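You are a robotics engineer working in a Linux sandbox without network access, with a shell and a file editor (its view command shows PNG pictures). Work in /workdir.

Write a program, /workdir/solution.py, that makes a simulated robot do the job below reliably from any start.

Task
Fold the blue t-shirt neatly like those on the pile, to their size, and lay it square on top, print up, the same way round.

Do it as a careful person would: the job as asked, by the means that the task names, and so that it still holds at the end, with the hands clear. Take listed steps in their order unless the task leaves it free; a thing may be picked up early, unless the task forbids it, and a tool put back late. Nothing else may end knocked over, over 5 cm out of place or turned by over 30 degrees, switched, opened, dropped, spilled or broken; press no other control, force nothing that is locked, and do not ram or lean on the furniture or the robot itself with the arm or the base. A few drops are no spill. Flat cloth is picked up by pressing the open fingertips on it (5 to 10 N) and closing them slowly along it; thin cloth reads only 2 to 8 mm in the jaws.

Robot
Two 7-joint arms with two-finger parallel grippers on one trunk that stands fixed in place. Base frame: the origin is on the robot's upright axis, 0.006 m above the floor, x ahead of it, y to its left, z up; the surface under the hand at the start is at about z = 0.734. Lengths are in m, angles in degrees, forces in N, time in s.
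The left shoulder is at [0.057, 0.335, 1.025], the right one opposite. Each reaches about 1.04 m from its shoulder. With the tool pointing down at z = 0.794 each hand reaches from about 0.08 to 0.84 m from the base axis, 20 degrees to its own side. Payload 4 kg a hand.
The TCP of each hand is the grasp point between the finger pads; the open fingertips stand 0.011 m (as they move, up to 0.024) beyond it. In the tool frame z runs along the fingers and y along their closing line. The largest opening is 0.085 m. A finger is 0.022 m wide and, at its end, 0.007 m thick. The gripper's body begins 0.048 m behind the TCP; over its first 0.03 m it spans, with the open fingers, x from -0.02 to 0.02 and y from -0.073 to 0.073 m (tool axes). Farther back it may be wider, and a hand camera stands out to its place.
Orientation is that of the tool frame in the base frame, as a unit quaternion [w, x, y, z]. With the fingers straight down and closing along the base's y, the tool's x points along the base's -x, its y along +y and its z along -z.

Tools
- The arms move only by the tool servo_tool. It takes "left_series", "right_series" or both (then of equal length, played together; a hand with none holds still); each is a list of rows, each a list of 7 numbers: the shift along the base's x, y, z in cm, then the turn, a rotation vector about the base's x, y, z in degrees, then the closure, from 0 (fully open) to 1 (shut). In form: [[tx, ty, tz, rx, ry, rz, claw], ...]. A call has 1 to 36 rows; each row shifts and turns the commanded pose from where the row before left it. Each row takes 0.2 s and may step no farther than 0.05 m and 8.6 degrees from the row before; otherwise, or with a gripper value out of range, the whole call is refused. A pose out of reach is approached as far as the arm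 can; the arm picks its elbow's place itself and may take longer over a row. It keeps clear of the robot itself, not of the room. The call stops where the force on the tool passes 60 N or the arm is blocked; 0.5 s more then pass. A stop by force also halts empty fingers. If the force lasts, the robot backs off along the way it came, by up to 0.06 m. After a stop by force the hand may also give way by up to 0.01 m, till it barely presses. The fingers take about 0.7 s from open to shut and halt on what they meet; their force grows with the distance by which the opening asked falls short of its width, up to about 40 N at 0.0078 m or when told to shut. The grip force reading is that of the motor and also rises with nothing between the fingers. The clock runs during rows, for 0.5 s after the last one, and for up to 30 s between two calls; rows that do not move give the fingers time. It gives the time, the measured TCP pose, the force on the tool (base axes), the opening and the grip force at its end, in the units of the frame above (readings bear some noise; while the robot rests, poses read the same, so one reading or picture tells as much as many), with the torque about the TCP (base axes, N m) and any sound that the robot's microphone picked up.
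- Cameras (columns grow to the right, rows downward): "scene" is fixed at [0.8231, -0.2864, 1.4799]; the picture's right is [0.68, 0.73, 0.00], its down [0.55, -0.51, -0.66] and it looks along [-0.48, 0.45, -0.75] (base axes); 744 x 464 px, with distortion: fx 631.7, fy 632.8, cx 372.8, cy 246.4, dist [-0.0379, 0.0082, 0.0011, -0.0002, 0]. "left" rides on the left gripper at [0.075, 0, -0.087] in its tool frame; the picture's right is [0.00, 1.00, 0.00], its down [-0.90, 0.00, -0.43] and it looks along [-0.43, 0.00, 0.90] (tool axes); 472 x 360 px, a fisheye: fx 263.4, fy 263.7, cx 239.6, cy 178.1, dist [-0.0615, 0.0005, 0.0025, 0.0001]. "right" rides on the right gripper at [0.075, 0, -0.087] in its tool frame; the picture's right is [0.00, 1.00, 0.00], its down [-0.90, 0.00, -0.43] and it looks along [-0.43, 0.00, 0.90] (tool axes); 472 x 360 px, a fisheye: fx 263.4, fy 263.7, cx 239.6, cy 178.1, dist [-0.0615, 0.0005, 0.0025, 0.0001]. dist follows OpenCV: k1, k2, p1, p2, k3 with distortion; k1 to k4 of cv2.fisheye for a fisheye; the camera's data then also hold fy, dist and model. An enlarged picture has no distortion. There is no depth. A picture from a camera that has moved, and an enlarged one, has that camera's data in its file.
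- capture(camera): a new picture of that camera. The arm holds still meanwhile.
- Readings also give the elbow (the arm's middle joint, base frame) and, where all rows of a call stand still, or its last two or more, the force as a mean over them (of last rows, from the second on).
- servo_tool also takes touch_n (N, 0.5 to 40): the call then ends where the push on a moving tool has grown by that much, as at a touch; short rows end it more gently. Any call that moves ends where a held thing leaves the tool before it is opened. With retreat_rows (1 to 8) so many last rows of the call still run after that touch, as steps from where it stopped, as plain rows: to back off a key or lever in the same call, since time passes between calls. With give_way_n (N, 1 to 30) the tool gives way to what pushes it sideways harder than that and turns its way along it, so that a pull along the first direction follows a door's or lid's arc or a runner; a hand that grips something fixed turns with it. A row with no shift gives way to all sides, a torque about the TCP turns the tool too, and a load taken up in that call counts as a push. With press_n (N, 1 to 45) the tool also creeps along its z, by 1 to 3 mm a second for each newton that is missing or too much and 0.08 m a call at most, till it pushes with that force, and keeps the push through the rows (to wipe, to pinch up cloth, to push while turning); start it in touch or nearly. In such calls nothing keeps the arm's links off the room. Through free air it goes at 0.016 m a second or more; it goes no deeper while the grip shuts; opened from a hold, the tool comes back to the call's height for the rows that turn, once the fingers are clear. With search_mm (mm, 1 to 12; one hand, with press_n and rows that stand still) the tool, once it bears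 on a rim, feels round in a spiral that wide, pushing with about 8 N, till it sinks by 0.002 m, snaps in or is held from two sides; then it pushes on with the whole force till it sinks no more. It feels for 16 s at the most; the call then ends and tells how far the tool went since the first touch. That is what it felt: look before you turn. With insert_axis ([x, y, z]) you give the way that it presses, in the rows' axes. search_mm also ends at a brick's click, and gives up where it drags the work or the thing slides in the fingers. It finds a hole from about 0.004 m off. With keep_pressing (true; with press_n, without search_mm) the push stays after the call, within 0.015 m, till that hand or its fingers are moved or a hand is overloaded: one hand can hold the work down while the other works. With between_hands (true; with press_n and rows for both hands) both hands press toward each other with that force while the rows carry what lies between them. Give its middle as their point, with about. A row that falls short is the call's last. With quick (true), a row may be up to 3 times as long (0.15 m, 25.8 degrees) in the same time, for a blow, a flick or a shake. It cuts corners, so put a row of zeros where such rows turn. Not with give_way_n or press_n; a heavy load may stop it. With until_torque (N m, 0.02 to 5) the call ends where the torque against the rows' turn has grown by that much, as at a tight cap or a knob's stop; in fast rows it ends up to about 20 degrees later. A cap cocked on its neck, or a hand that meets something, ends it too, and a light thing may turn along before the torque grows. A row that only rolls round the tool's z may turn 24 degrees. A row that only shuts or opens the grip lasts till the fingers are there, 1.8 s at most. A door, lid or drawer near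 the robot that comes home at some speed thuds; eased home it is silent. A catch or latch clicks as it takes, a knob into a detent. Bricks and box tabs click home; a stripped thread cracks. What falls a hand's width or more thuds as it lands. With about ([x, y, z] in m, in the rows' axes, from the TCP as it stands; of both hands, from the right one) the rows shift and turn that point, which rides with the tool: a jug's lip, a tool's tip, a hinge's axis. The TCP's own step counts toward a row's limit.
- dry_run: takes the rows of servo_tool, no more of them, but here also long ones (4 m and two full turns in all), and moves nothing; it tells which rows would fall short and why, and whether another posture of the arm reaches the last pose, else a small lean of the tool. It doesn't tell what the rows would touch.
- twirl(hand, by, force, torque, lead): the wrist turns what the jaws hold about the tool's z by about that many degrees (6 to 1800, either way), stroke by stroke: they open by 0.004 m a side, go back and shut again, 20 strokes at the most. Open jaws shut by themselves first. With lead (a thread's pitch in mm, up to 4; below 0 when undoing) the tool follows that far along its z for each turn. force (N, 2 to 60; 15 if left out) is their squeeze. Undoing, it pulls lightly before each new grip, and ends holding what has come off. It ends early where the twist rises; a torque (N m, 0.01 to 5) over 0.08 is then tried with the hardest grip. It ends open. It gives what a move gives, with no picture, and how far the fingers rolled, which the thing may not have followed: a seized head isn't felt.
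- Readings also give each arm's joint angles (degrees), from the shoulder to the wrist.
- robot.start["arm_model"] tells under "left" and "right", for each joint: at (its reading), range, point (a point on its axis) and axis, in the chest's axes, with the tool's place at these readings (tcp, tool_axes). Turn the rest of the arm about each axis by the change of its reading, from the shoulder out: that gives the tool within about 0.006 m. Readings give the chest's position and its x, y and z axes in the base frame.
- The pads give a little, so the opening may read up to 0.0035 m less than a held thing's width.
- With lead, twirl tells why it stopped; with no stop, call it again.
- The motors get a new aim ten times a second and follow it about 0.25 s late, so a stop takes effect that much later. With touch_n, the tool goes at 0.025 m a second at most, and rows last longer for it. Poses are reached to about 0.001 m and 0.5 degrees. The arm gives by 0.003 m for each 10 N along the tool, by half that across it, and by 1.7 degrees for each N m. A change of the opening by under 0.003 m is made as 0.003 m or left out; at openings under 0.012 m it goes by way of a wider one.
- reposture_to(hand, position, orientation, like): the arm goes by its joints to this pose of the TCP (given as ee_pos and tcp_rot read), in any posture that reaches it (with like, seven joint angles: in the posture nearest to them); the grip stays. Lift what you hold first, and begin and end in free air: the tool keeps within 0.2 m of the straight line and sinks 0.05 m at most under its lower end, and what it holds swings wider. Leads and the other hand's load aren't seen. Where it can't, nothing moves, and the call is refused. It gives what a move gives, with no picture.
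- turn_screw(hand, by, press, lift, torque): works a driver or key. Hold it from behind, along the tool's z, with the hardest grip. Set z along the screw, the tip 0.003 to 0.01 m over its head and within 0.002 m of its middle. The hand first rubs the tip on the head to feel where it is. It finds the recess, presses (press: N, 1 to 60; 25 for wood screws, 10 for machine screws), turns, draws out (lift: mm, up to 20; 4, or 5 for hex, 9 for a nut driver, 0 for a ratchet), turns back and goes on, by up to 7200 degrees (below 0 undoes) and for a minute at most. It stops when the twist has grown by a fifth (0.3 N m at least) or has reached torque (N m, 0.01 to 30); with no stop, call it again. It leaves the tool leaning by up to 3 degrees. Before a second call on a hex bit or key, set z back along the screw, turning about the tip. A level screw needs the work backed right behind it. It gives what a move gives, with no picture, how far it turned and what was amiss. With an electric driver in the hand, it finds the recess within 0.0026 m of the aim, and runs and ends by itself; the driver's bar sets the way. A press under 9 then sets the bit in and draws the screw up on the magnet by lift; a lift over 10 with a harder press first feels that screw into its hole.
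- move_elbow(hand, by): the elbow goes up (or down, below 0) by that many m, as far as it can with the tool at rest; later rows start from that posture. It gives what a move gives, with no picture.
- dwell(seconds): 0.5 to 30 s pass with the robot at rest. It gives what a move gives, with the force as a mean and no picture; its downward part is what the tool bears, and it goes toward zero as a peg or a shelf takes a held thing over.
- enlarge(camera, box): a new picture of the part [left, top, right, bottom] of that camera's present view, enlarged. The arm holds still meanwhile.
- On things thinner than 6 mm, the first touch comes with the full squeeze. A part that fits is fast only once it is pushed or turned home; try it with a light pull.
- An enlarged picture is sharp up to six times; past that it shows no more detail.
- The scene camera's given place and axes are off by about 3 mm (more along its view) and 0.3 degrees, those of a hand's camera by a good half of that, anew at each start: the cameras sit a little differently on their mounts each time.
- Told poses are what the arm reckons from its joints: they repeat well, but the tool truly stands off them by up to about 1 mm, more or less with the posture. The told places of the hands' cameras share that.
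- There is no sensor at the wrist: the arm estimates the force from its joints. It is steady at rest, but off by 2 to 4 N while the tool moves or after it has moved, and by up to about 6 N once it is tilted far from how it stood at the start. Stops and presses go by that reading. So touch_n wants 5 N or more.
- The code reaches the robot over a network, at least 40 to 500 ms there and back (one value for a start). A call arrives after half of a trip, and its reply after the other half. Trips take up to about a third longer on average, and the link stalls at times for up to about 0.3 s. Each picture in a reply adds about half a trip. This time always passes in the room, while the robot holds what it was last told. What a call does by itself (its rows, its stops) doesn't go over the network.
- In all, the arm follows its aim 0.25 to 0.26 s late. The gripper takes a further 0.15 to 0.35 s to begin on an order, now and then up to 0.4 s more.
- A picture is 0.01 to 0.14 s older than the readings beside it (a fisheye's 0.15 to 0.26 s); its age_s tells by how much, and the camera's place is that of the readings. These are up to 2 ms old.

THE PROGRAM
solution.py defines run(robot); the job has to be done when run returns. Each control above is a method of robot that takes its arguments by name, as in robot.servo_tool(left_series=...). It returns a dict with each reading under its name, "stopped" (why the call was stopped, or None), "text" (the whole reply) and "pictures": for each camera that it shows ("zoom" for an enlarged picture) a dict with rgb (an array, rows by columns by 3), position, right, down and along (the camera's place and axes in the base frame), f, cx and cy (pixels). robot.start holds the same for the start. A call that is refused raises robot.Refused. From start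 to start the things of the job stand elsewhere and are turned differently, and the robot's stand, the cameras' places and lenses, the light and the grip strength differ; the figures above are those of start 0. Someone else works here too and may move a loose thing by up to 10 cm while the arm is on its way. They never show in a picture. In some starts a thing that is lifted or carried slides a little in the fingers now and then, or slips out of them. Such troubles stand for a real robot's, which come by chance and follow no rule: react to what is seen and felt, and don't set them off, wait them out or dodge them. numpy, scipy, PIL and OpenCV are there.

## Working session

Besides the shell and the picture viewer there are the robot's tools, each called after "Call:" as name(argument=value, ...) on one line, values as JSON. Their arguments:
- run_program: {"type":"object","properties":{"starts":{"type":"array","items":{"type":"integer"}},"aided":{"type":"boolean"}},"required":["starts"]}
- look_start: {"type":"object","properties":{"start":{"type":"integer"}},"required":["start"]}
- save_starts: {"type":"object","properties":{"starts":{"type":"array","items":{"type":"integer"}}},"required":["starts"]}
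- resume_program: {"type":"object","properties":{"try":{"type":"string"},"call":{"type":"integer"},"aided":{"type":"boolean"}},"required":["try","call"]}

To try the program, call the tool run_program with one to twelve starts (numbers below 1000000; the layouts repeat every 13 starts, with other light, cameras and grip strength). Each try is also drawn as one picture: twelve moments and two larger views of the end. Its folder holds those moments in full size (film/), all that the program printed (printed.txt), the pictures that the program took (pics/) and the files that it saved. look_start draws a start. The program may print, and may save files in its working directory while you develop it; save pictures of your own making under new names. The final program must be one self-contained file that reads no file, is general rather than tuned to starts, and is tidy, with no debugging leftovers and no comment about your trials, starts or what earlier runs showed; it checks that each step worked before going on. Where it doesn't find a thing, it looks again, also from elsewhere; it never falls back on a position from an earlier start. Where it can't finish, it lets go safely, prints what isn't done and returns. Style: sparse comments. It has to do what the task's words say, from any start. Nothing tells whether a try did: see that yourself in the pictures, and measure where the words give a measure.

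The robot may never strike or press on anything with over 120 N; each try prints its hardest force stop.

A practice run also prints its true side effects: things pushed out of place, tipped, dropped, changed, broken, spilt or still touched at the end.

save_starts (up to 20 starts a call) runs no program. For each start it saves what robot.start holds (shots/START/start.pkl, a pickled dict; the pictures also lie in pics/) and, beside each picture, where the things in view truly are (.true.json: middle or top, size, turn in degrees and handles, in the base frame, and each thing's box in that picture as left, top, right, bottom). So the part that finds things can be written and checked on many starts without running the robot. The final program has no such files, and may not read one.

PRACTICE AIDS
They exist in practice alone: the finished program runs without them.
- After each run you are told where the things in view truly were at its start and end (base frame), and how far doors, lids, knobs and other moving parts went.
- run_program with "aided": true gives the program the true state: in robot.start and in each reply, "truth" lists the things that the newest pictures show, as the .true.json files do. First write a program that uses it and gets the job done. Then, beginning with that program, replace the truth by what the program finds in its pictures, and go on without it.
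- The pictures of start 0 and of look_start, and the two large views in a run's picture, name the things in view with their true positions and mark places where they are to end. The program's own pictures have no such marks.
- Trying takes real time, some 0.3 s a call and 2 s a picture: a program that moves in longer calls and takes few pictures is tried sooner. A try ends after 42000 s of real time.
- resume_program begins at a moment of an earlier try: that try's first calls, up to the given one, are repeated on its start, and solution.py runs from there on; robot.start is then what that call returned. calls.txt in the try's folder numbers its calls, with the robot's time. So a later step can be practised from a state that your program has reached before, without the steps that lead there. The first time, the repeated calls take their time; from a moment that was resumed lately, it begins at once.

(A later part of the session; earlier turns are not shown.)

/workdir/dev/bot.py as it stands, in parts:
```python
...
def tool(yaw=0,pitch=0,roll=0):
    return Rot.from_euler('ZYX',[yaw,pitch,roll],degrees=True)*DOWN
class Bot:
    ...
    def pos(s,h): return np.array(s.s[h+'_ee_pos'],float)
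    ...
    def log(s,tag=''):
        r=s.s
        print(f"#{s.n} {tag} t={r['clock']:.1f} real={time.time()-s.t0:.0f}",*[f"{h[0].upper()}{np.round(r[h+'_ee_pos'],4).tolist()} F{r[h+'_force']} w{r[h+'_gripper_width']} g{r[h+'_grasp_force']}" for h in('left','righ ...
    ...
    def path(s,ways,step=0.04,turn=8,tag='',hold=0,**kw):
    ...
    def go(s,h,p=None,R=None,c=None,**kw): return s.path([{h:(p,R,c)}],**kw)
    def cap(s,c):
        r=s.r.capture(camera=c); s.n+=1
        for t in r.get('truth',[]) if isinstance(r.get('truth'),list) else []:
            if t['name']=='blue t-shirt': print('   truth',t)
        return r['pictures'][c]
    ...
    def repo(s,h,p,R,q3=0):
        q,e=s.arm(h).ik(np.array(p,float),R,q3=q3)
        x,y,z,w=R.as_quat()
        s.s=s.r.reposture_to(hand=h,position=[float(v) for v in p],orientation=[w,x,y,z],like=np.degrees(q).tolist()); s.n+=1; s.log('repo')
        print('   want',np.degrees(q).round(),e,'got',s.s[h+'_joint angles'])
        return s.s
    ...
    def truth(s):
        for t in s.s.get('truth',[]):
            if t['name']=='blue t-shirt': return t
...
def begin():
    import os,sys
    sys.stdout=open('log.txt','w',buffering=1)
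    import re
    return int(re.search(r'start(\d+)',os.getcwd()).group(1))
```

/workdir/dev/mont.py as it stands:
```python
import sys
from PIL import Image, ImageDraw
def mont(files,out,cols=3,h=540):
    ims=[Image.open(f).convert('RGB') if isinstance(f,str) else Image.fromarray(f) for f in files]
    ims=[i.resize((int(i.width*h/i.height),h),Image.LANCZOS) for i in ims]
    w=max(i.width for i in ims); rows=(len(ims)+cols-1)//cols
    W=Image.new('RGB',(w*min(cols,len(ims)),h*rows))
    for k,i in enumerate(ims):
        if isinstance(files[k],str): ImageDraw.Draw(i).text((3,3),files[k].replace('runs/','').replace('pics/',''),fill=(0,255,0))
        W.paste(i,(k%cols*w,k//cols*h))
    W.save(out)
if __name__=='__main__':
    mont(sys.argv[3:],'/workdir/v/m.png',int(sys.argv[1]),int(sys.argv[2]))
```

Call:
run_program(starts=[2,15,28,41,54,67,80,93,106,119,132,145], aided=true)

```text
start 2: the program ran to its end; ended at 51 s after 18 calls; force stops 0; side effects: shop shirt is still touched; picture: runs/005_start2/film.png
truly, at the start (base frame, m): blue t-shirt middle [0.603, -0.016, 0.765], its own corners (two of the hem, then the upper outer ends) [[0.618, -0.027, 0.74], [0.603, 0.038, 0.74], [0.593, 0.079, 0.744], [0.644, -0.106, 0.74]], the middle of its top edge [0.637, 0.094, 0.741], 24% lying open; folded blue t-shirt middle [0.52, -0.366, 0.77], turned -96.0 degrees; folded blue t-shirt middle [0.53, -0.364, 0.749], turned -99.0 degrees
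truly, at the end (base frame, m): blue t-shirt middle [0.522, 0.023, 1.177], its own corners (two of the hem, then the upper outer ends) [[0.48, -0.009, 0.956], [0.534, 0.015, 0.992], [0.574, 0.071, 1.208], [0.578, -0.004, 1.109]], the middle of its top edge [0.566, 0.021, 1.362], 11% lying open

start 15: the program ran to its end; ended at 42 s after 17 calls; force stops 0; side effects: shop shirt is still touched; picture: runs/005_start15/film.png
truly, at the start (base frame, m): blue t-shirt middle [0.603, -0.016, 0.77], its own corners (two of the hem, then the upper outer ends) [[0.618, -0.027, 0.745], [0.603, 0.038, 0.745], [0.593, 0.079, 0.749], [0.644, -0.106, 0.745]], the middle of its top edge [0.637, 0.094, 0.745], 24% lying open; folded blue t-shirt middle [0.52, -0.366, 0.775], turned -96.0 degrees; folded blue t-shirt middle [0.53, -0.364, 0.754], turned -99.0 degrees
truly, at the end (base frame, m): blue t-shirt middle [0.521, 0.026, 1.186], its own corners (two of the hem, then the upper outer ends) [[0.501, -0.008, 0.965], [0.539, 0.03, 1.004], [0.574, 0.053, 1.209], [0.581, -0.003, 1.116]], the middle of its top edge [0.566, 0.023, 1.369], 11% lying open

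start 28: the program ran to its end; ended at 47 s after 18 calls; force stops 0; side effects: shop shirt is still touched; picture: runs/005_start28/film.png
truly, at the start (base frame, m): blue t-shirt middle [0.603, -0.016, 0.771], its own corners (two of the hem, then the upper outer ends) [[0.618, -0.027, 0.747], [0.603, 0.038, 0.747], [0.593, 0.079, 0.751], [0.644, -0.106, 0.746]], the middle of its top edge [0.637, 0.094, 0.747], 24% lying open; folded blue t-shirt middle [0.52, -0.366, 0.777], turned -96.0 degrees; folded blue t-shirt middle [0.53, -0.364, 0.755], turned -99.0 degrees
truly, at the end (base frame, m): blue t-shirt middle [0.522, 0.016, 1.195], its own corners (two of the hem, then the upper outer ends) [[0.523, -0.026, 0.975], [0.531, 0.023, 1.012], [0.553, 0.078, 1.218], [0.581, 0.015, 1.122]], the middle of its top edge [0.576, 0.022, 1.367], 11% lying open

start 41: the program ran to its end; ended at 46 s after 18 calls; force stops 0; side effects: shop shirt is still touched; picture: runs/005_start41/film.png
truly, at the start (base frame, m): blue t-shirt middle [0.603, -0.016, 0.77], its own corners (two of the hem, then the upper outer ends) [[0.618, -0.027, 0.745], [0.603, 0.038, 0.745], [0.593, 0.079, 0.749], [0.644, -0.106, 0.745]], the middle of its top edge [0.637, 0.094, 0.745], 24% lying open; folded blue t-shirt middle [0.52, -0.366, 0.775], turned -96.0 degrees; folded blue t-shirt middle [0.53, -0.364, 0.754], turned -99.0 degrees
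truly, at the end (base frame, m): blue t-shirt middle [0.576, 0.012, 1.16], its own corners (two of the hem, then the upper outer ends) [[0.589, -0.051, 0.944], [0.583, 0.019, 0.958], [0.599, 0.081, 1.187], [0.587, 0.062, 1.134]], the middle of its top edge [0.576, 0.009, 1.385], 10% lying open

start 54: the program ran to its end; ended at 42 s after 17 calls; force stops 0; side effects: shop shirt is still touched; picture: runs/005_start54/film.png
truly, at the start (base frame, m): blue t-shirt middle [0.603, -0.016, 0.773], its own corners (two of the hem, then the upper outer ends) [[0.618, -0.027, 0.748], [0.603, 0.038, 0.748], [0.593, 0.079, 0.752], [0.644, -0.106, 0.748]], the middle of its top edge [0.637, 0.094, 0.748], 24% lying open; folded blue t-shirt middle [0.52, -0.366, 0.778], turned -96.0 degrees; folded blue t-shirt middle [0.53, -0.364, 0.757], turned -99.0 degrees
truly, at the end (base frame, m): blue t-shirt middle [0.569, 0.012, 1.185], its own corners (two of the hem, then the upper outer ends) [[0.561, -0.04, 0.973], [0.584, 0.008, 0.992], [0.548, 0.075, 1.19], [0.623, 0.048, 1.15]], the middle of its top edge [0.574, 0.004, 1.385], 11% lying open

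start 67: the program ran to its end; ended at 62 s after 17 calls; force stops 0; side effects: shop shirt is still touched; picture: runs/005_start67/film.png
truly, at the start (base frame, m): blue t-shirt middle [0.603, -0.016, 0.768], its own corners (two of the hem, then the upper outer ends) [[0.618, -0.027, 0.743], [0.603, 0.038, 0.744], [0.593, 0.079, 0.748], [0.644, -0.106, 0.743]], the middle of its top edge [0.637, 0.094, 0.744], 24% lying open; folded blue t-shirt middle [0.52, -0.366, 0.773], turned -96.0 degrees; folded blue t-shirt middle [0.53, -0.364, 0.752], turned -99.0 degrees
truly, at the end (base frame, m): blue t-shirt middle [0.536, 0.031, 1.166], its own corners (two of the hem, then the upper outer ends) [[0.491, 0.007, 0.943], [0.541, 0.033, 0.98], [0.613, 0.048, 1.207], [0.585, 0.012, 1.1]], the middle of its top edge [0.568, 0.021, 1.357], 11% lying open

start 80: the program ran to its end; ended at 47 s after 18 calls; force stops 0; side effects: shop shirt is still touched; picture: runs/005_start80/film.png
truly, at the start (base frame, m): blue t-shirt middle [0.603, -0.016, 0.766], its own corners (two of the hem, then the upper outer ends) [[0.618, -0.027, 0.742], [0.603, 0.038, 0.742], [0.593, 0.079, 0.746], [0.644, -0.106, 0.741]], the middle of its top edge [0.637, 0.094, 0.742], 24% lying open; folded blue t-shirt middle [0.52, -0.366, 0.772], turned -96.0 degrees; folded blue t-shirt middle [0.53, -0.364, 0.75], turned -99.0 degrees
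truly, at the end (base frame, m): blue t-shirt middle [0.582, 0.01, 1.194], its own corners (two of the hem, then the upper outer ends) [[0.548, -0.033, 1.137], [0.564, 0.082, 0.984], [0.62, 0.023, 0.989], [0.576, -0.002, 1.391]], the middle of its top edge [0.579, -0.055, 1.204], 11% lying open

start 93: the program ran to its end; ended at 47 s after 17 calls; force stops 0; side effects: shop shirt is still touched; picture: runs/005_start93/film.png
truly, at the start (base frame, m): blue t-shirt middle [0.603, -0.016, 0.766], its own corners (two of the hem, then the upper outer ends) [[0.618, -0.027, 0.742], [0.603, 0.038, 0.742], [0.593, 0.079, 0.746], [0.644, -0.106, 0.742]], the middle of its top edge [0.637, 0.094, 0.742], 24% lying open; folded blue t-shirt middle [0.52, -0.366, 0.772], turned -96.0 degrees; folded blue t-shirt middle [0.53, -0.364, 0.751], turned -99.0 degrees
truly, at the end (base frame, m): blue t-shirt middle [0.568, 0.018, 1.171], its own corners (two of the hem, then the upper outer ends) [[0.489, -0.004, 1.122], [0.584, 0.071, 0.958], [0.586, 0.017, 0.961], [0.556, 0.017, 1.373]], the middle of its top edge [0.632, 0.019, 1.182], 13% lying open

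start 106: the program ran to its end; ended at 44 s after 18 calls; force stops 0; side effects: shop shirt is still touched; picture: runs/005_start106/film.png
truly, at the start (base frame, m): blue t-shirt middle [0.603, -0.016, 0.768], its own corners (two of the hem, then the upper outer ends) [[0.618, -0.027, 0.743], [0.603, 0.038, 0.743], [0.593, 0.079, 0.747], [0.644, -0.106, 0.743]], the middle of its top edge [0.637, 0.094, 0.743], 24% lying open; folded blue t-shirt middle [0.52, -0.366, 0.773], turned -96.0 degrees; folded blue t-shirt middle [0.53, -0.364, 0.752], turned -99.0 degrees
truly, at the end (base frame, m): blue t-shirt middle [0.557, 0.017, 1.164], its own corners (two of the hem, then the upper outer ends) [[0.635, 0.003, 1.237], [0.589, -0.022, 1.316], [0.6, -0.036, 1.037], [0.511, 0.074, 0.985]], the middle of its top edge [0.591, 0.006, 1.0], 11% lying open

start 119: the program ran to its end; ended at 41 s after 17 calls; force stops 0; side effects: shop shirt is still touched; picture: runs/005_start119/film.png
truly, at the start (base frame, m): blue t-shirt middle [0.603, -0.016, 0.763], its own corners (two of the hem, then the upper outer ends) [[0.618, -0.027, 0.738], [0.603, 0.038, 0.739], [0.593, 0.079, 0.743], [0.644, -0.106, 0.738]], the middle of its top edge [0.637, 0.094, 0.739], 24% lying open; folded blue t-shirt middle [0.52, -0.366, 0.768], turned -96.0 degrees; folded blue t-shirt middle [0.53, -0.364, 0.747], turned -99.0 degrees
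truly, at the end (base frame, m): blue t-shirt middle [0.564, -0.017, 1.181], its own corners (two of the hem, then the upper outer ends) [[0.656, 0.025, 1.259], [0.59, 0.031, 1.334], [0.644, -0.025, 1.054], [0.507, 0.017, 1.004]], the middle of its top edge [0.599, -0.046, 1.021], 13% lying open

start 132: the program ran to its end; ended at 42 s after 18 calls; force stops 0; side effects: shop shirt is still touched; picture: runs/005_start132/film.png
truly, at the start (base frame, m): blue t-shirt middle [0.603, -0.016, 0.762], its own corners (two of the hem, then the upper outer ends) [[0.618, -0.027, 0.738], [0.603, 0.038, 0.738], [0.593, 0.079, 0.742], [0.644, -0.106, 0.738]], the middle of its top edge [0.637, 0.094, 0.738], 24% lying open; folded blue t-shirt middle [0.52, -0.366, 0.768], turned -96.0 degrees; folded blue t-shirt middle [0.53, -0.364, 0.747], turned -99.0 degrees
truly, at the end (base frame, m): blue t-shirt middle [0.575, 0.009, 1.273], its own corners (two of the hem, then the upper outer ends) [[0.55, 0.025, 1.292], [0.514, 0.071, 1.15], [0.586, 0.059, 1.08], [0.531, 0.018, 1.274]], the middle of its top edge [0.589, -0.055, 1.184], 13% lying open

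start 145: the program ran to its end; ended at 55 s after 18 calls; force stops 0; side effects: shop shirt is still touched; picture: runs/005_start145/film.png
truly, at the start (base frame, m): blue t-shirt middle [0.603, -0.016, 0.765], its own corners (two of the hem, then the upper outer ends) [[0.618, -0.027, 0.74], [0.603, 0.038, 0.74], [0.593, 0.079, 0.744], [0.644, -0.106, 0.74]], the middle of its top edge [0.637, 0.094, 0.74], 24% lying open; folded blue t-shirt middle [0.52, -0.366, 0.77], turned -96.0 degrees; folded blue t-shirt middle [0.53, -0.364, 0.749], turned -99.0 degrees
truly, at the end (base frame, m): blue t-shirt middle [0.575, 0.002, 1.221], its own corners (two of the hem, then the upper outer ends) [[0.571, -0.023, 1.018], [0.62, 0.028, 1.026], [0.505, 0.012, 1.173], [0.625, -0.012, 1.197]], the middle of its top edge [0.562, 0.015, 1.381], 11% lying open
```

```bash
cd /workdir; for s in 2 15; do sed -E 's/L\[[^R]*R/R/' runs/005_start$s/log.txt | grep -v truth| cut -c1-160; done; for s in 2 15 28 41 54 67 80 93 106 119 132 145; do echo $s $(grep '^touch' runs/005_start$s/log.txt) $(grep '^#' runs/005_start$s/log.txt | tail -1 | sed -E 's/L\[[^R]*R/R/'); done; python3 dev/mont.py 4 360 $(for s in 2 15 28 41 54 67 80 93 106 119 132 145; do ls runs/005_start$s/pics/*left.png | tail -2 | head -1; done)
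```

```text
0.737
#1 repo t=6.5 real=4 R[0.4392, -0.136, 1.0917] F[-1.0, -0.3, 1.1] w0.0852 g0.1 None []
   want [-42.  38.   0. 108. -77.  99.  56.] 1.5194825099124641e-06 got [-42.0, 37.6, -0.6, 107.5, -76.3, 98.8, 56.2]
#2 repo t=15.7 real=9 R[0.5002, -0.1498, 0.9998] F[0.0, 0.5, 1.3] w0.0852 g0.2 None []
   want [ 22.  25.   0.  83.  -0.  72. -22.] 7.752046921325022e-06 got [22.2, 24.9, 0.2, 83.1, 0.0, 72.0, -21.8]
#3  t=18.2 real=11 R[0.42, -0.1205, 0.7819] F[0.0, -0.6, 1.2] w0.0424 g0.1 None []
#4  t=21.6 real=13 R[0.4197, -0.1202, 0.7613] F[-0.9, -0.4, 1.7] w0.0424 g0.1 stopped in row 13 (right hand): the force on the tool changed by as much as was as
#5 touch t=23.9 real=15 R[0.4198, -0.12, 0.7613] F[-1.6, -1.0, 5.6] w0.0424 g0.0 None []
#6  t=25.4 real=16 R[0.4198, -0.1201, 0.8853] F[-0.4, -1.1, 0.0] w0.0424 g0.2 None []
touch 0.02429999999999999
#7  t=29.0 real=18 R[0.606, 0.1111, 0.8851] F[-0.7, 0.0, 1.1] w0.0424 g0.0 None []
#8  t=31.1 real=33 R[0.6064, 0.1124, 0.7739] F[-0.9, 1.2, -0.6] w0.0424 g0.0 None []
#10  t=33.1 real=62 R[0.6059, 0.1121, 0.765] F[0.0, 0.3, 0.4] w0.0424 g0.0 None []
#11  t=42.0 real=209 R[0.6081, 0.1124, 0.7647] F[0.3, -0.2, 6.8] w0.0048 g4.9 None []
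#13  t=47.3 real=290 R[0.5477, -0.0005, 1.3942] F[-1.2, -0.4, -0.4] w0.0036 g39.7 None []
#16  t=50.5 real=329 R[0.548, -0.0002, 1.3938] F[-1.5, -1.1, 0.6] w0.0036 g39.2 None []
0.742
#1 repo t=6.4 real=4 R[0.436, -0.1454, 1.051] F[-1.3, 0.3, -0.4] w0.0851 g0.0 None []
   want [-42.  38.   0. 108. -77.  99.  56.] 1.525278738240673e-06 got [-41.7, 37.5, -0.3, 107.5, -76.5, 98.8, 56.1]
#2 repo t=15.4 real=9 R[0.5001, -0.1502, 0.9999] F[-3.9, 1.2, -0.3] w0.0851 g0.1 None []
   want [ 22.  25.   0.  83.  -0.  72. -22.] 7.697010458807556e-06 got [22.6, 24.8, 0.8, 83.3, -0.3, 71.9, -22.0]
#3  t=17.8 real=11 R[0.4201, -0.1193, 0.787] F[-3.3, 1.4, 0.9] w0.0423 g0.0 None []
#4  t=21.0 real=13 R[0.4204, -0.1193, 0.7665] F[-1.5, 0.7, 3.2] w0.0423 g0.0 stopped in row 13 (right hand): the force on the tool changed by as much as was ask
#5 touch t=23.2 real=14 R[0.4205, -0.1191, 0.7664] F[-2.2, 0.5, 6.8] w0.0427 g0.5 None []
#6  t=24.8 real=15 R[0.4193, -0.1204, 0.89] F[-3.3, -1.4, 1.8] w0.0423 g0.0 None []
touch 0.024399999999999977
#7  t=27.9 real=17 R[0.6067, 0.1128, 0.8914] F[-2.5, -0.1, -1.2] w0.0423 g0.0 None []
#8  t=29.1 real=22 R[0.6071, 0.1119, 0.7799] F[-3.5, -0.9, 1.5] w0.0423 g0.0 None []
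#10  t=33.6 real=92 R[0.6063, 0.1118, 0.7703] F[-4.4, -0.1, 4.8] w0.0035 g36.0 None []
#12  t=38.6 real=181 R[0.55, 0.0003, 1.3994] F[-2.5, -0.6, 0.8] w0.0035 g35.3 None []
#15  t=41.2 real=226 R[0.5504, 0.0, 1.3999] F[-1.4, -1.5, 0.1] w0.0035 g35.9 None []
2 touch 0.02429999999999999 #16 t=50.5 real=329 R[0.548, -0.0002, 1.3938] F[-1.5, -1.1, 0.6] w0.0036 g39.2 None []
15 touch 0.024399999999999977 #15 t=41.2 real=226 R[0.5504, 0.0, 1.3999] F[-1.4, -1.5, 0.1] w0.0035 g35.9 None []
28 touch 0.02059999999999995 #16 t=45.7 real=273 R[0.5489, -0.0006, 1.3964] F[1.1, -0.7, -0.7] w0.0041 g29.6 None []
41 touch 0.02429999999999999 #16 t=45.6 real=326 R[0.5484, -0.0003, 1.3939] F[0.3, -0.2, 3.4] w0.0025 g44.0 None []
54 touch 0.020399999999999974 #15 t=41.6 real=268 R[0.5485, -0.0007, 1.3926] F[-1.1, -0.3, 0.1] w0.0043 g35.5 None []
67 touch 0.02529999999999999 #15 t=61.1 real=422 R[0.5499, -0.0001, 1.3993] F[0.4, -1.8, -3.2] w0.0044 g5.5 None []
80 touch 0.018100000000000005 #16 t=47.1 real=364 R[0.55, -0.0013, 1.3957] F[-0.4, 0.5, 1.2] w0.0053 g36.1 None []
93 touch 0.02070000000000005 #15 t=45.8 real=312 R[0.5498, -0.0028, 1.3945] F[-1.4, -1.7, -0.9] w0.0055 g19.5 None []
106 touch 0.018199999999999994 #16 t=43.2 real=268 R[0.5482, -0.0009, 1.3954] F[0.3, -0.5, -0.7] w0.0043 g27.5 None []
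119 touch 0.021299999999999986 #15 t=40.5 real=229 R[0.5483, -0.0011, 1.3965] F[0.3, 1.9, 1.5] w0.004 g23.4 None []
132 touch 0.020199999999999996 #16 t=41.2 real=297 R[0.5486, -0.001, 1.396] F[0.4, -2.4, -0.7] w0.0048 g21.1 None []
145 touch 0.02180000000000004 #16 t=53.1 real=401 R[0.5498, 0.0012, 1.3962] F[-0.2, 0.3, 0.2] w0.004 g25.2 None []
```

View /workdir/v/m.png

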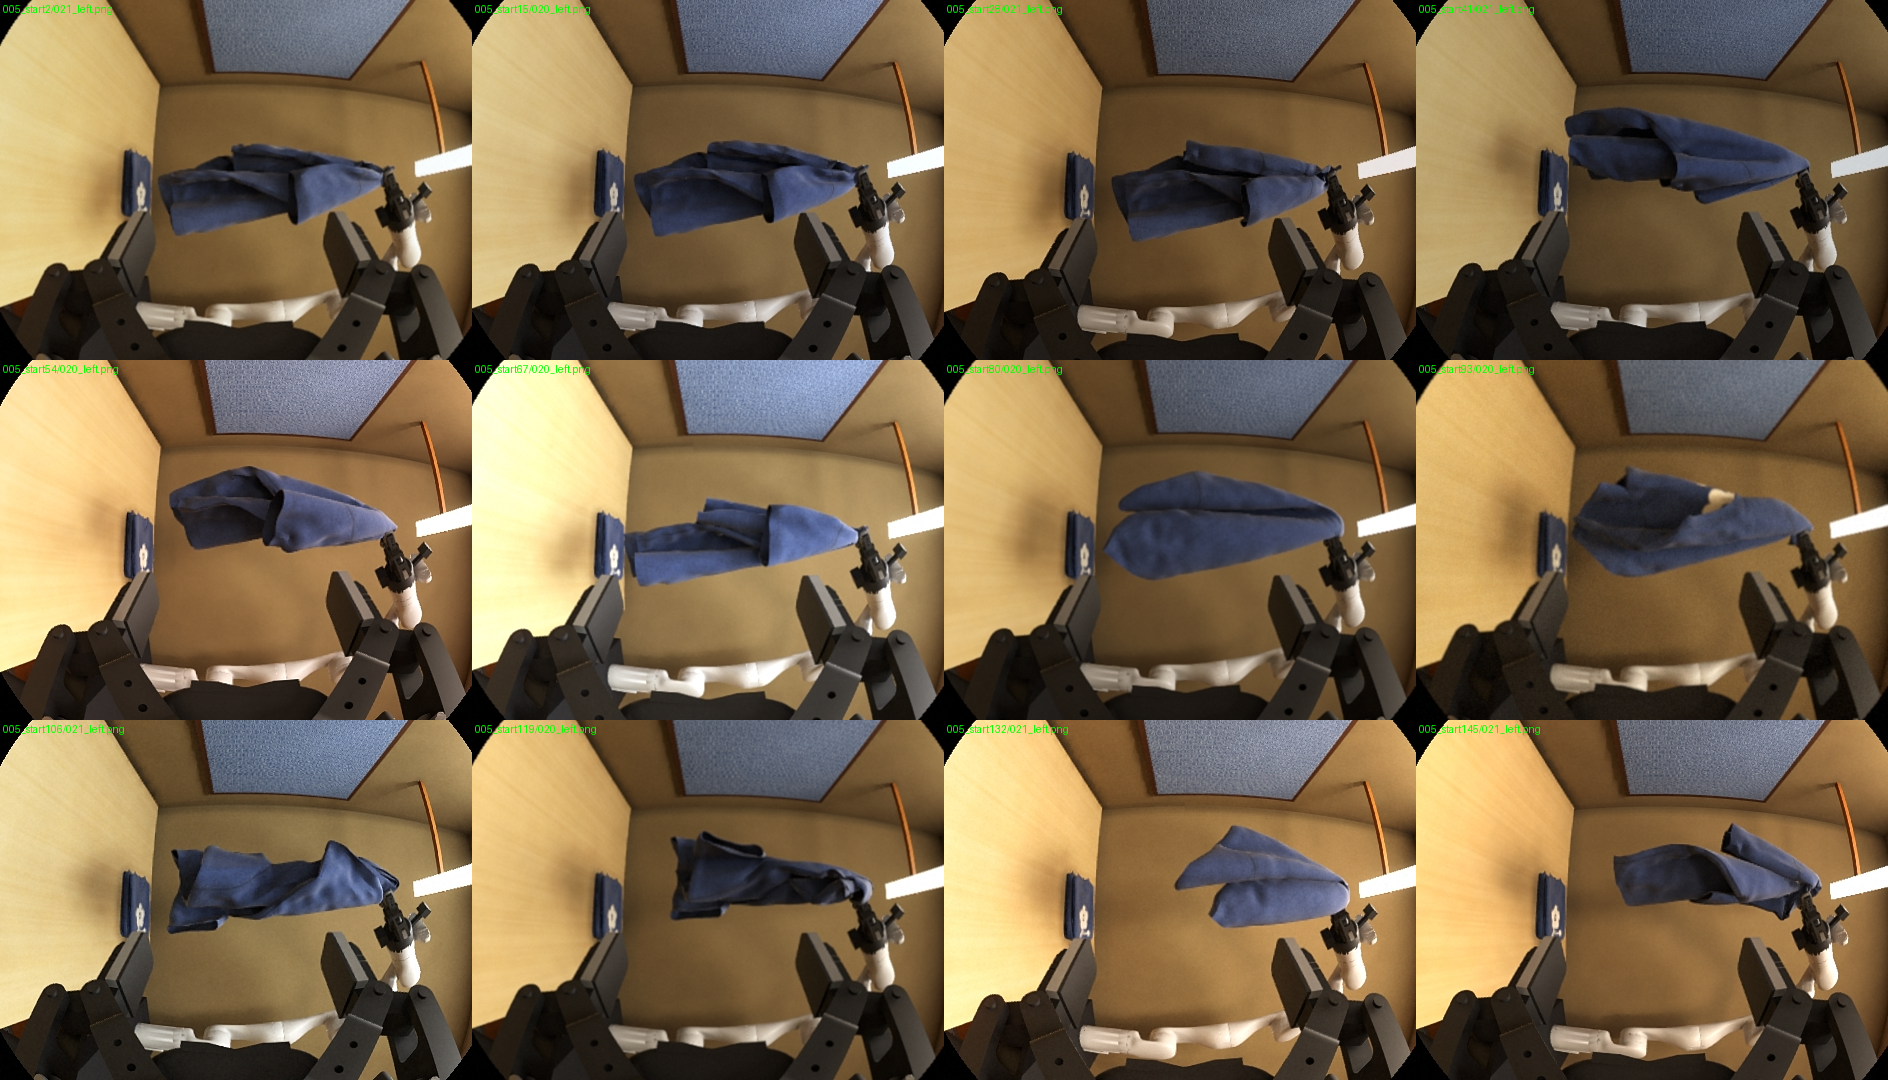

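```bash
cd /workdir; for s in 67 ; do sed -E 's/L\[[^R]*R/R/' runs/005_start$s/log.txt | grep '^#'| cut -c1-120 | tail -5; done
cat > solution.py <<'EOF'
import sys,os,pickle; sys.path.insert(0,'/workdir/dev')
from bot import *
def run(robot):
    n=begin(); k=(n//13)%12
    yaw=[90,180][k%2]; mode=k//2
    xy=(0.606,0.112); c=0.5
    b=Bot(robot); zt=b.truth()['own_corners'][0][2]-0.001; z=zt+0.0223
    b.repo('right',[0.38,-0.1,1.3],tool(180,27))
    b.repo('left',[*xy,zt+0.2],tool(yaw)); b.go('left',None,None,c)
    b.path([{'left':([*xy,z+0.012],)},{'left':([*xy,z+0.001],)}]+[{'left':([*xy,z+0.001+i*0.0004],None,v)} for i,v in enumerate([c,.62,.75,.87,1,1])],step=0.049)
    P=lambda x,y,h,yw=yaw,p=0: {'left':([x,y,z+h],Rot.from_euler('y',-p,degrees=True)*tool(yw))}
    W=[[P(.58,.05,.1),P(.55,-.05,.47,yaw,20),P(.58,.03,.33,yaw,10),P(.6,.42,.03)],
       [P(.58,.1,.1),P(.55,.15,.47,yaw,20),P(.55,.45,.47,yaw,20),P(.58,.37,.33,yaw,10),P(.6,0.0,.04)],
       [P(.606,.14,.02),P(.606,.45,.02)],
       [P(.58,.1,.1),P(.55,.15,.47,yaw+60,20),P(.55,.45,.47,yaw+120,20),P(.58,.37,.33,yaw+120,10),P(.6,0.0,.04,yaw+120)],
       [P(.6,.12,.2),P(.6,.3,.2),P(.6,.45,.03)],
       [P(.58,.1,.1),P(.55,.15,.47,yaw,20),P(.55,.45,.47,yaw,20),P(.58,.37,.33,yaw,10),P(.6,0.0,.04)]][mode]
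    if mode==5:
        b.path(W[:2],step=0.049); b.path(W[2:],step=0.14,turn=20,quick=True)
    else: b.path(W,step=0.049,turn=8.5)
    b.cap('right')
    p=b.pos('left')
    b.path([{'left':(p+[0,0,.001],None,0.3)},{'left':(p+[0,0,.002],)},{'left':(p+[0,0,.003],)},{'left':(p+[0,0,.12],)},{'left':([0.38,0.25,1.25],tool(180,25),0)}],step=0.1,turn=20,quick=True)
    b.cap('left')
    b.s=robot.dwell(seconds=2); b.log(); b.s=robot.dwell(seconds=2); b.log()
EOF
```

```text
#7  t=27.5 real=17 R[0.6053, 0.1161, 0.89] F[-0.8, 0.6, 0.4] w0.0344 g0.1 None []
#8  t=29.5 real=26 R[0.6061, 0.1167, 0.7787] F[1.0, 1.5, 0.7] w0.0344 g0.1 None []
#10  t=53.1 real=336 R[0.6045, 0.1164, 0.7686] F[0.6, 0.7, -0.9] w0.0044 g5.3 None []
#12  t=58.2 real=397 R[0.5506, -0.0003, 1.3994] F[1.2, -3.3, -3.2] w0.0044 g5.7 None []
#15  t=61.1 real=422 R[0.5499, -0.0001, 1.3993] F[0.4, -1.8, -3.2] w0.0044 g5.5 None []
```

Call:
run_program(starts=[2,15,28,41,54,67,80,93,106,119,132,145], aided=true)

```text
start 2: the program ran to its end; ended at 38 s after 10 calls; force stops 0; side effects: none; picture: runs/006_start2/film.png
truly, at the start (base frame, m): blue t-shirt middle [0.603, -0.016, 0.765], its own corners (two of the hem, then the upper outer ends) [[0.618, -0.027, 0.74], [0.603, 0.038, 0.74], [0.593, 0.079, 0.744], [0.644, -0.106, 0.74]], the middle of its top edge [0.637, 0.094, 0.741], 24% lying open; folded blue t-shirt middle [0.52, -0.366, 0.77], turned -96.0 degrees; folded blue t-shirt middle [0.53, -0.364, 0.749], turned -99.0 degrees
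truly, at the end (base frame, m): blue t-shirt middle [0.59, 0.212, 0.757], its own corners (two of the hem, then the upper outer ends) [[0.631, -0.012, 0.743], [0.602, 0.074, 0.741], [0.582, 0.257, 0.744], [0.635, 0.17, 0.74]], the middle of its top edge [0.602, 0.395, 0.741], 34% lying open

start 15: the program ran to its end; ended at 47 s after 10 calls; force stops 0; side effects: none; picture: runs/006_start15/film.png
truly, at the start (base frame, m): blue t-shirt middle [0.603, -0.016, 0.77], its own corners (two of the hem, then the upper outer ends) [[0.618, -0.027, 0.745], [0.603, 0.038, 0.745], [0.593, 0.079, 0.749], [0.644, -0.106, 0.745]], the middle of its top edge [0.637, 0.094, 0.745], 24% lying open; folded blue t-shirt middle [0.52, -0.366, 0.775], turned -96.0 degrees; folded blue t-shirt middle [0.53, -0.364, 0.754], turned -99.0 degrees
truly, at the end (base frame, m): blue t-shirt middle [0.596, 0.219, 0.759], its own corners (two of the hem, then the upper outer ends) [[0.685, 0.016, 0.753], [0.572, 0.067, 0.76], [0.515, 0.24, 0.745], [0.642, 0.219, 0.745]], the middle of its top edge [0.617, 0.428, 0.746], 40% lying open

start 28: the program ran to its end; ended at 46 s after 10 calls; force stops 0; side effects: none; picture: runs/006_start28/film.png
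truly, at the start (base frame, m): blue t-shirt middle [0.603, -0.016, 0.771], its own corners (two of the hem, then the upper outer ends) [[0.618, -0.027, 0.747], [0.603, 0.038, 0.747], [0.593, 0.079, 0.751], [0.644, -0.106, 0.746]], the middle of its top edge [0.637, 0.094, 0.747], 24% lying open; folded blue t-shirt middle [0.52, -0.366, 0.777], turned -96.0 degrees; folded blue t-shirt middle [0.53, -0.364, 0.755], turned -99.0 degrees
truly, at the end (base frame, m): blue t-shirt middle [0.582, 0.115, 0.758], its own corners (two of the hem, then the upper outer ends) [[0.626, 0.316, 0.747], [0.587, 0.295, 0.766], [0.513, 0.11, 0.768], [0.665, 0.195, 0.775]], the middle of its top edge [0.593, -0.015, 0.777], 39% lying open

start 41: the program ran to its end; ended at 47 s after 10 calls; force stops 0; side effects: none; picture: runs/006_start41/film.png
truly, at the start (base frame, m): blue t-shirt middle [0.603, -0.016, 0.77], its own corners (two of the hem, then the upper outer ends) [[0.618, -0.027, 0.745], [0.603, 0.038, 0.745], [0.593, 0.079, 0.749], [0.644, -0.106, 0.745]], the middle of its top edge [0.637, 0.094, 0.745], 24% lying open; folded blue t-shirt middle [0.52, -0.366, 0.775], turned -96.0 degrees; folded blue t-shirt middle [0.53, -0.364, 0.754], turned -99.0 degrees
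truly, at the end (base frame, m): blue t-shirt middle [0.6, 0.201, 0.759], its own corners (two of the hem, then the upper outer ends) [[0.638, 0.405, 0.745], [0.568, 0.392, 0.759], [0.524, 0.182, 0.75], [0.626, 0.249, 0.79]], the middle of its top edge [0.609, 0.004, 0.774], 37% lying open

start 54: the program ran to its end; ended at 40 s after 10 calls; force stops 0; side effects: none; picture: runs/006_start54/film.png
truly, at the start (base frame, m): blue t-shirt middle [0.603, -0.016, 0.773], its own corners (two of the hem, then the upper outer ends) [[0.618, -0.027, 0.748], [0.603, 0.038, 0.748], [0.593, 0.079, 0.752], [0.644, -0.106, 0.748]], the middle of its top edge [0.637, 0.094, 0.748], 24% lying open; folded blue t-shirt middle [0.52, -0.366, 0.778], turned -96.0 degrees; folded blue t-shirt middle [0.53, -0.364, 0.757], turned -99.0 degrees
truly, at the end (base frame, m): blue t-shirt middle [0.605, 0.261, 0.765], its own corners (two of the hem, then the upper outer ends) [[0.613, 0.222, 0.748], [0.539, 0.226, 0.748], [0.515, 0.302, 0.749], [0.671, 0.186, 0.748]], the middle of its top edge [0.611, 0.432, 0.748], 32% lying open

start 67: the program ran to its end; ended at 42 s after 10 calls; force stops 0; side effects: none; picture: runs/006_start67/film.png
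truly, at the start (base frame, m): blue t-shirt middle [0.603, -0.016, 0.768], its own corners (two of the hem, then the upper outer ends) [[0.618, -0.027, 0.743], [0.603, 0.038, 0.744], [0.593, 0.079, 0.748], [0.644, -0.106, 0.743]], the middle of its top edge [0.637, 0.094, 0.744], 24% lying open; folded blue t-shirt middle [0.52, -0.366, 0.773], turned -96.0 degrees; folded blue t-shirt middle [0.53, -0.364, 0.752], turned -99.0 degrees
truly, at the end (base frame, m): blue t-shirt middle [0.614, 0.27, 0.759], its own corners (two of the hem, then the upper outer ends) [[0.621, 0.212, 0.744], [0.549, 0.213, 0.744], [0.555, 0.298, 0.743], [0.691, 0.212, 0.743]], the middle of its top edge [0.632, 0.454, 0.747], 32% lying open

start 80: the program ran to its end; ended at 43 s after 10 calls; force stops 0; side effects: none; picture: runs/006_start80/film.png
truly, at the start (base frame, m): blue t-shirt middle [0.603, -0.016, 0.766], its own corners (two of the hem, then the upper outer ends) [[0.618, -0.027, 0.742], [0.603, 0.038, 0.742], [0.593, 0.079, 0.746], [0.644, -0.106, 0.741]], the middle of its top edge [0.637, 0.094, 0.742], 24% lying open; folded blue t-shirt middle [0.52, -0.366, 0.772], turned -96.0 degrees; folded blue t-shirt middle [0.53, -0.364, 0.75], turned -99.0 degrees
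truly, at the end (base frame, m): blue t-shirt middle [0.622, 0.19, 0.757], its own corners (two of the hem, then the upper outer ends) [[0.606, 0.427, 0.747], [0.599, 0.333, 0.742], [0.578, 0.136, 0.747], [0.556, 0.246, 0.741]], the middle of its top edge [0.604, 0.026, 0.742], 36% lying open

start 93: the program ran to its end; ended at 50 s after 10 calls; force stops 0; side effects: none; picture: runs/006_start93/film.png
truly, at the start (base frame, m): blue t-shirt middle [0.603, -0.016, 0.766], its own corners (two of the hem, then the upper outer ends) [[0.618, -0.027, 0.742], [0.603, 0.038, 0.742], [0.593, 0.079, 0.746], [0.644, -0.106, 0.742]], the middle of its top edge [0.637, 0.094, 0.742], 24% lying open; folded blue t-shirt middle [0.52, -0.366, 0.772], turned -96.0 degrees; folded blue t-shirt middle [0.53, -0.364, 0.751], turned -99.0 degrees
truly, at the end (base frame, m): blue t-shirt middle [0.598, 0.201, 0.754], its own corners (two of the hem, then the upper outer ends) [[0.538, 0.436, 0.749], [0.57, 0.345, 0.745], [0.587, 0.124, 0.742], [0.536, 0.236, 0.742]], the middle of its top edge [0.588, 0.017, 0.743], 40% lying open

start 106: the program ran to its end; ended at 35 s after 10 calls; force stops 0; side effects: none; picture: runs/006_start106/film.png
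truly, at the start (base frame, m): blue t-shirt middle [0.603, -0.016, 0.768], its own corners (two of the hem, then the upper outer ends) [[0.618, -0.027, 0.743], [0.603, 0.038, 0.743], [0.593, 0.079, 0.747], [0.644, -0.106, 0.743]], the middle of its top edge [0.637, 0.094, 0.743], 24% lying open; folded blue t-shirt middle [0.52, -0.366, 0.773], turned -96.0 degrees; folded blue t-shirt middle [0.53, -0.364, 0.752], turned -99.0 degrees
truly, at the end (base frame, m): blue t-shirt middle [0.595, 0.244, 0.758], its own corners (two of the hem, then the upper outer ends) [[0.634, 0.115, 0.743], [0.544, 0.158, 0.743], [0.558, 0.328, 0.743], [0.656, 0.19, 0.743]], the middle of its top edge [0.606, 0.43, 0.743], 33% lying open

start 119: the program ran to its end; ended at 37 s after 10 calls; force stops 0; side effects: none; picture: runs/006_start119/film.png
truly, at the start (base frame, m): blue t-shirt middle [0.603, -0.016, 0.763], its own corners (two of the hem, then the upper outer ends) [[0.618, -0.027, 0.738], [0.603, 0.038, 0.739], [0.593, 0.079, 0.743], [0.644, -0.106, 0.738]], the middle of its top edge [0.637, 0.094, 0.739], 24% lying open; folded blue t-shirt middle [0.52, -0.366, 0.768], turned -96.0 degrees; folded blue t-shirt middle [0.53, -0.364, 0.747], turned -99.0 degrees
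truly, at the end (base frame, m): blue t-shirt middle [0.604, 0.26, 0.754], its own corners (two of the hem, then the upper outer ends) [[0.585, 0.197, 0.739], [0.528, 0.15, 0.739], [0.531, 0.316, 0.741], [0.674, 0.221, 0.738]], the middle of its top edge [0.613, 0.458, 0.74], 35% lying open

start 132: the program ran to its end; ended at 41 s after 11 calls; force stops 0; side effects: none; picture: runs/006_start132/film.png
truly, at the start (base frame, m): blue t-shirt middle [0.603, -0.016, 0.762], its own corners (two of the hem, then the upper outer ends) [[0.618, -0.027, 0.738], [0.603, 0.038, 0.738], [0.593, 0.079, 0.742], [0.644, -0.106, 0.738]], the middle of its top edge [0.637, 0.094, 0.738], 24% lying open; folded blue t-shirt middle [0.52, -0.366, 0.768], turned -96.0 degrees; folded blue t-shirt middle [0.53, -0.364, 0.747], turned -99.0 degrees
truly, at the end (base frame, m): blue t-shirt middle [0.576, 0.124, 0.747], its own corners (two of the hem, then the upper outer ends) [[0.582, 0.344, 0.738], [0.597, 0.312, 0.752], [0.52, 0.118, 0.766], [0.691, 0.188, 0.759]], the middle of its top edge [0.598, -0.02, 0.77], 42% lying open

start 145: the program ran to its end; ended at 51 s after 11 calls; force stops 0; side effects: none; picture: runs/006_start145/film.png
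truly, at the start (base frame, m): blue t-shirt middle [0.603, -0.016, 0.765], its own corners (two of the hem, then the upper outer ends) [[0.618, -0.027, 0.74], [0.603, 0.038, 0.74], [0.593, 0.079, 0.744], [0.644, -0.106, 0.74]], the middle of its top edge [0.637, 0.094, 0.74], 24% lying open; folded blue t-shirt middle [0.52, -0.366, 0.77], turned -96.0 degrees; folded blue t-shirt middle [0.53, -0.364, 0.749], turned -99.0 degrees
truly, at the end (base frame, m): blue t-shirt middle [0.603, 0.201, 0.753], its own corners (two of the hem, then the upper outer ends) [[0.665, 0.416, 0.741], [0.594, 0.392, 0.752], [0.523, 0.174, 0.759], [0.643, 0.246, 0.762]], the middle of its top edge [0.61, 0.007, 0.758], 39% lying open
```

```bash
cd /workdir; for s in 2 132; do sed -E 's/R\[.* g[0-9.]* //' runs/006_start$s/log.txt | grep '^#'| cut -c1-160; done;  python3 dev/mont.py 4 360 $(for s in 2 15 28 41 54 67 80 93 106 119 132 145; do ls runs/006_start$s/pics/*left.png | tail -1; done)
```

```text
#1 repo t=10.2 real=6 L[0.4915, 0.2324, 1.0352] F[0.3, -0.5, -0.5] w0.0852 g0.1 None []
#2 repo t=14.5 real=9 L[0.6061, 0.1118, 0.9394] F[-1.0, -3.2, -0.2] w0.0852 g0.1 None []
#3  t=16.0 real=10 L[0.6061, 0.1119, 0.9392] F[-0.7, -3.5, -0.7] w0.0424 g0.1 None []
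#4  t=20.4 real=63 L[0.6063, 0.1113, 0.765] F[0.9, -2.8, 3.1] w0.0036 g39.2 None []
#5  t=27.1 real=182 L[0.6001, 0.4204, 0.7895] F[0.2, -4.9, 0.5] w0.0036 g40.0 None []
#7  t=31.9 real=220 L[0.3793, 0.2506, 1.2511] F[1.2, -0.5, -0.7] w0.0848 g0.0 None []
#8  t=35.0 real=223 L[0.3794, 0.2508, 1.2511] F[1.1, -0.5, -0.6] w0.0848 g0.1 None []
#8  t=37.7 real=224 L[0.3794, 0.2508, 1.2511] F[1.1, -0.5, -0.7] w0.0848 g0.1 None []
#1 repo t=10.0 real=7 L[0.4161, 0.1961, 1.0715] F[0.1, 0.0, -0.3] w0.0851 g0.0 None []
#2 repo t=15.1 real=10 L[0.6059, 0.1117, 0.9368] F[0.6, -0.6, -0.8] w0.0851 g0.0 None []
#3  t=16.5 real=11 L[0.6059, 0.1116, 0.9371] F[0.7, -0.7, -0.8] w0.0429 g0.0 None []
#4  t=25.4 real=142 L[0.6065, 0.1124, 0.7626] F[1.0, 1.3, 1.3] w0.0044 g10.3 None []
#5  t=28.9 real=203 L[0.5503, 0.1492, 1.2273] F[0.9, -0.5, -2.1] w0.0044 g10.4 None []
#6  t=31.6 real=240 L[0.6004, 0.0013, 0.7989] F[0.9, 0.7, -1.2] w0.0044 g10.1 None []
#8  t=36.0 real=267 L[0.3793, 0.2488, 1.251] F[0.9, -1.1, -3.4] w0.0851 g0.1 None []
#9  t=38.7 real=269 L[0.3793, 0.2482, 1.2514] F[-0.2, -0.5, -2.9] w0.0847 g0.0 None []
#9  t=41.3 real=271 L[0.3793, 0.2482, 1.2514] F[-0.2, -0.6, -3.0] w0.0847 g0.0 None []
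```

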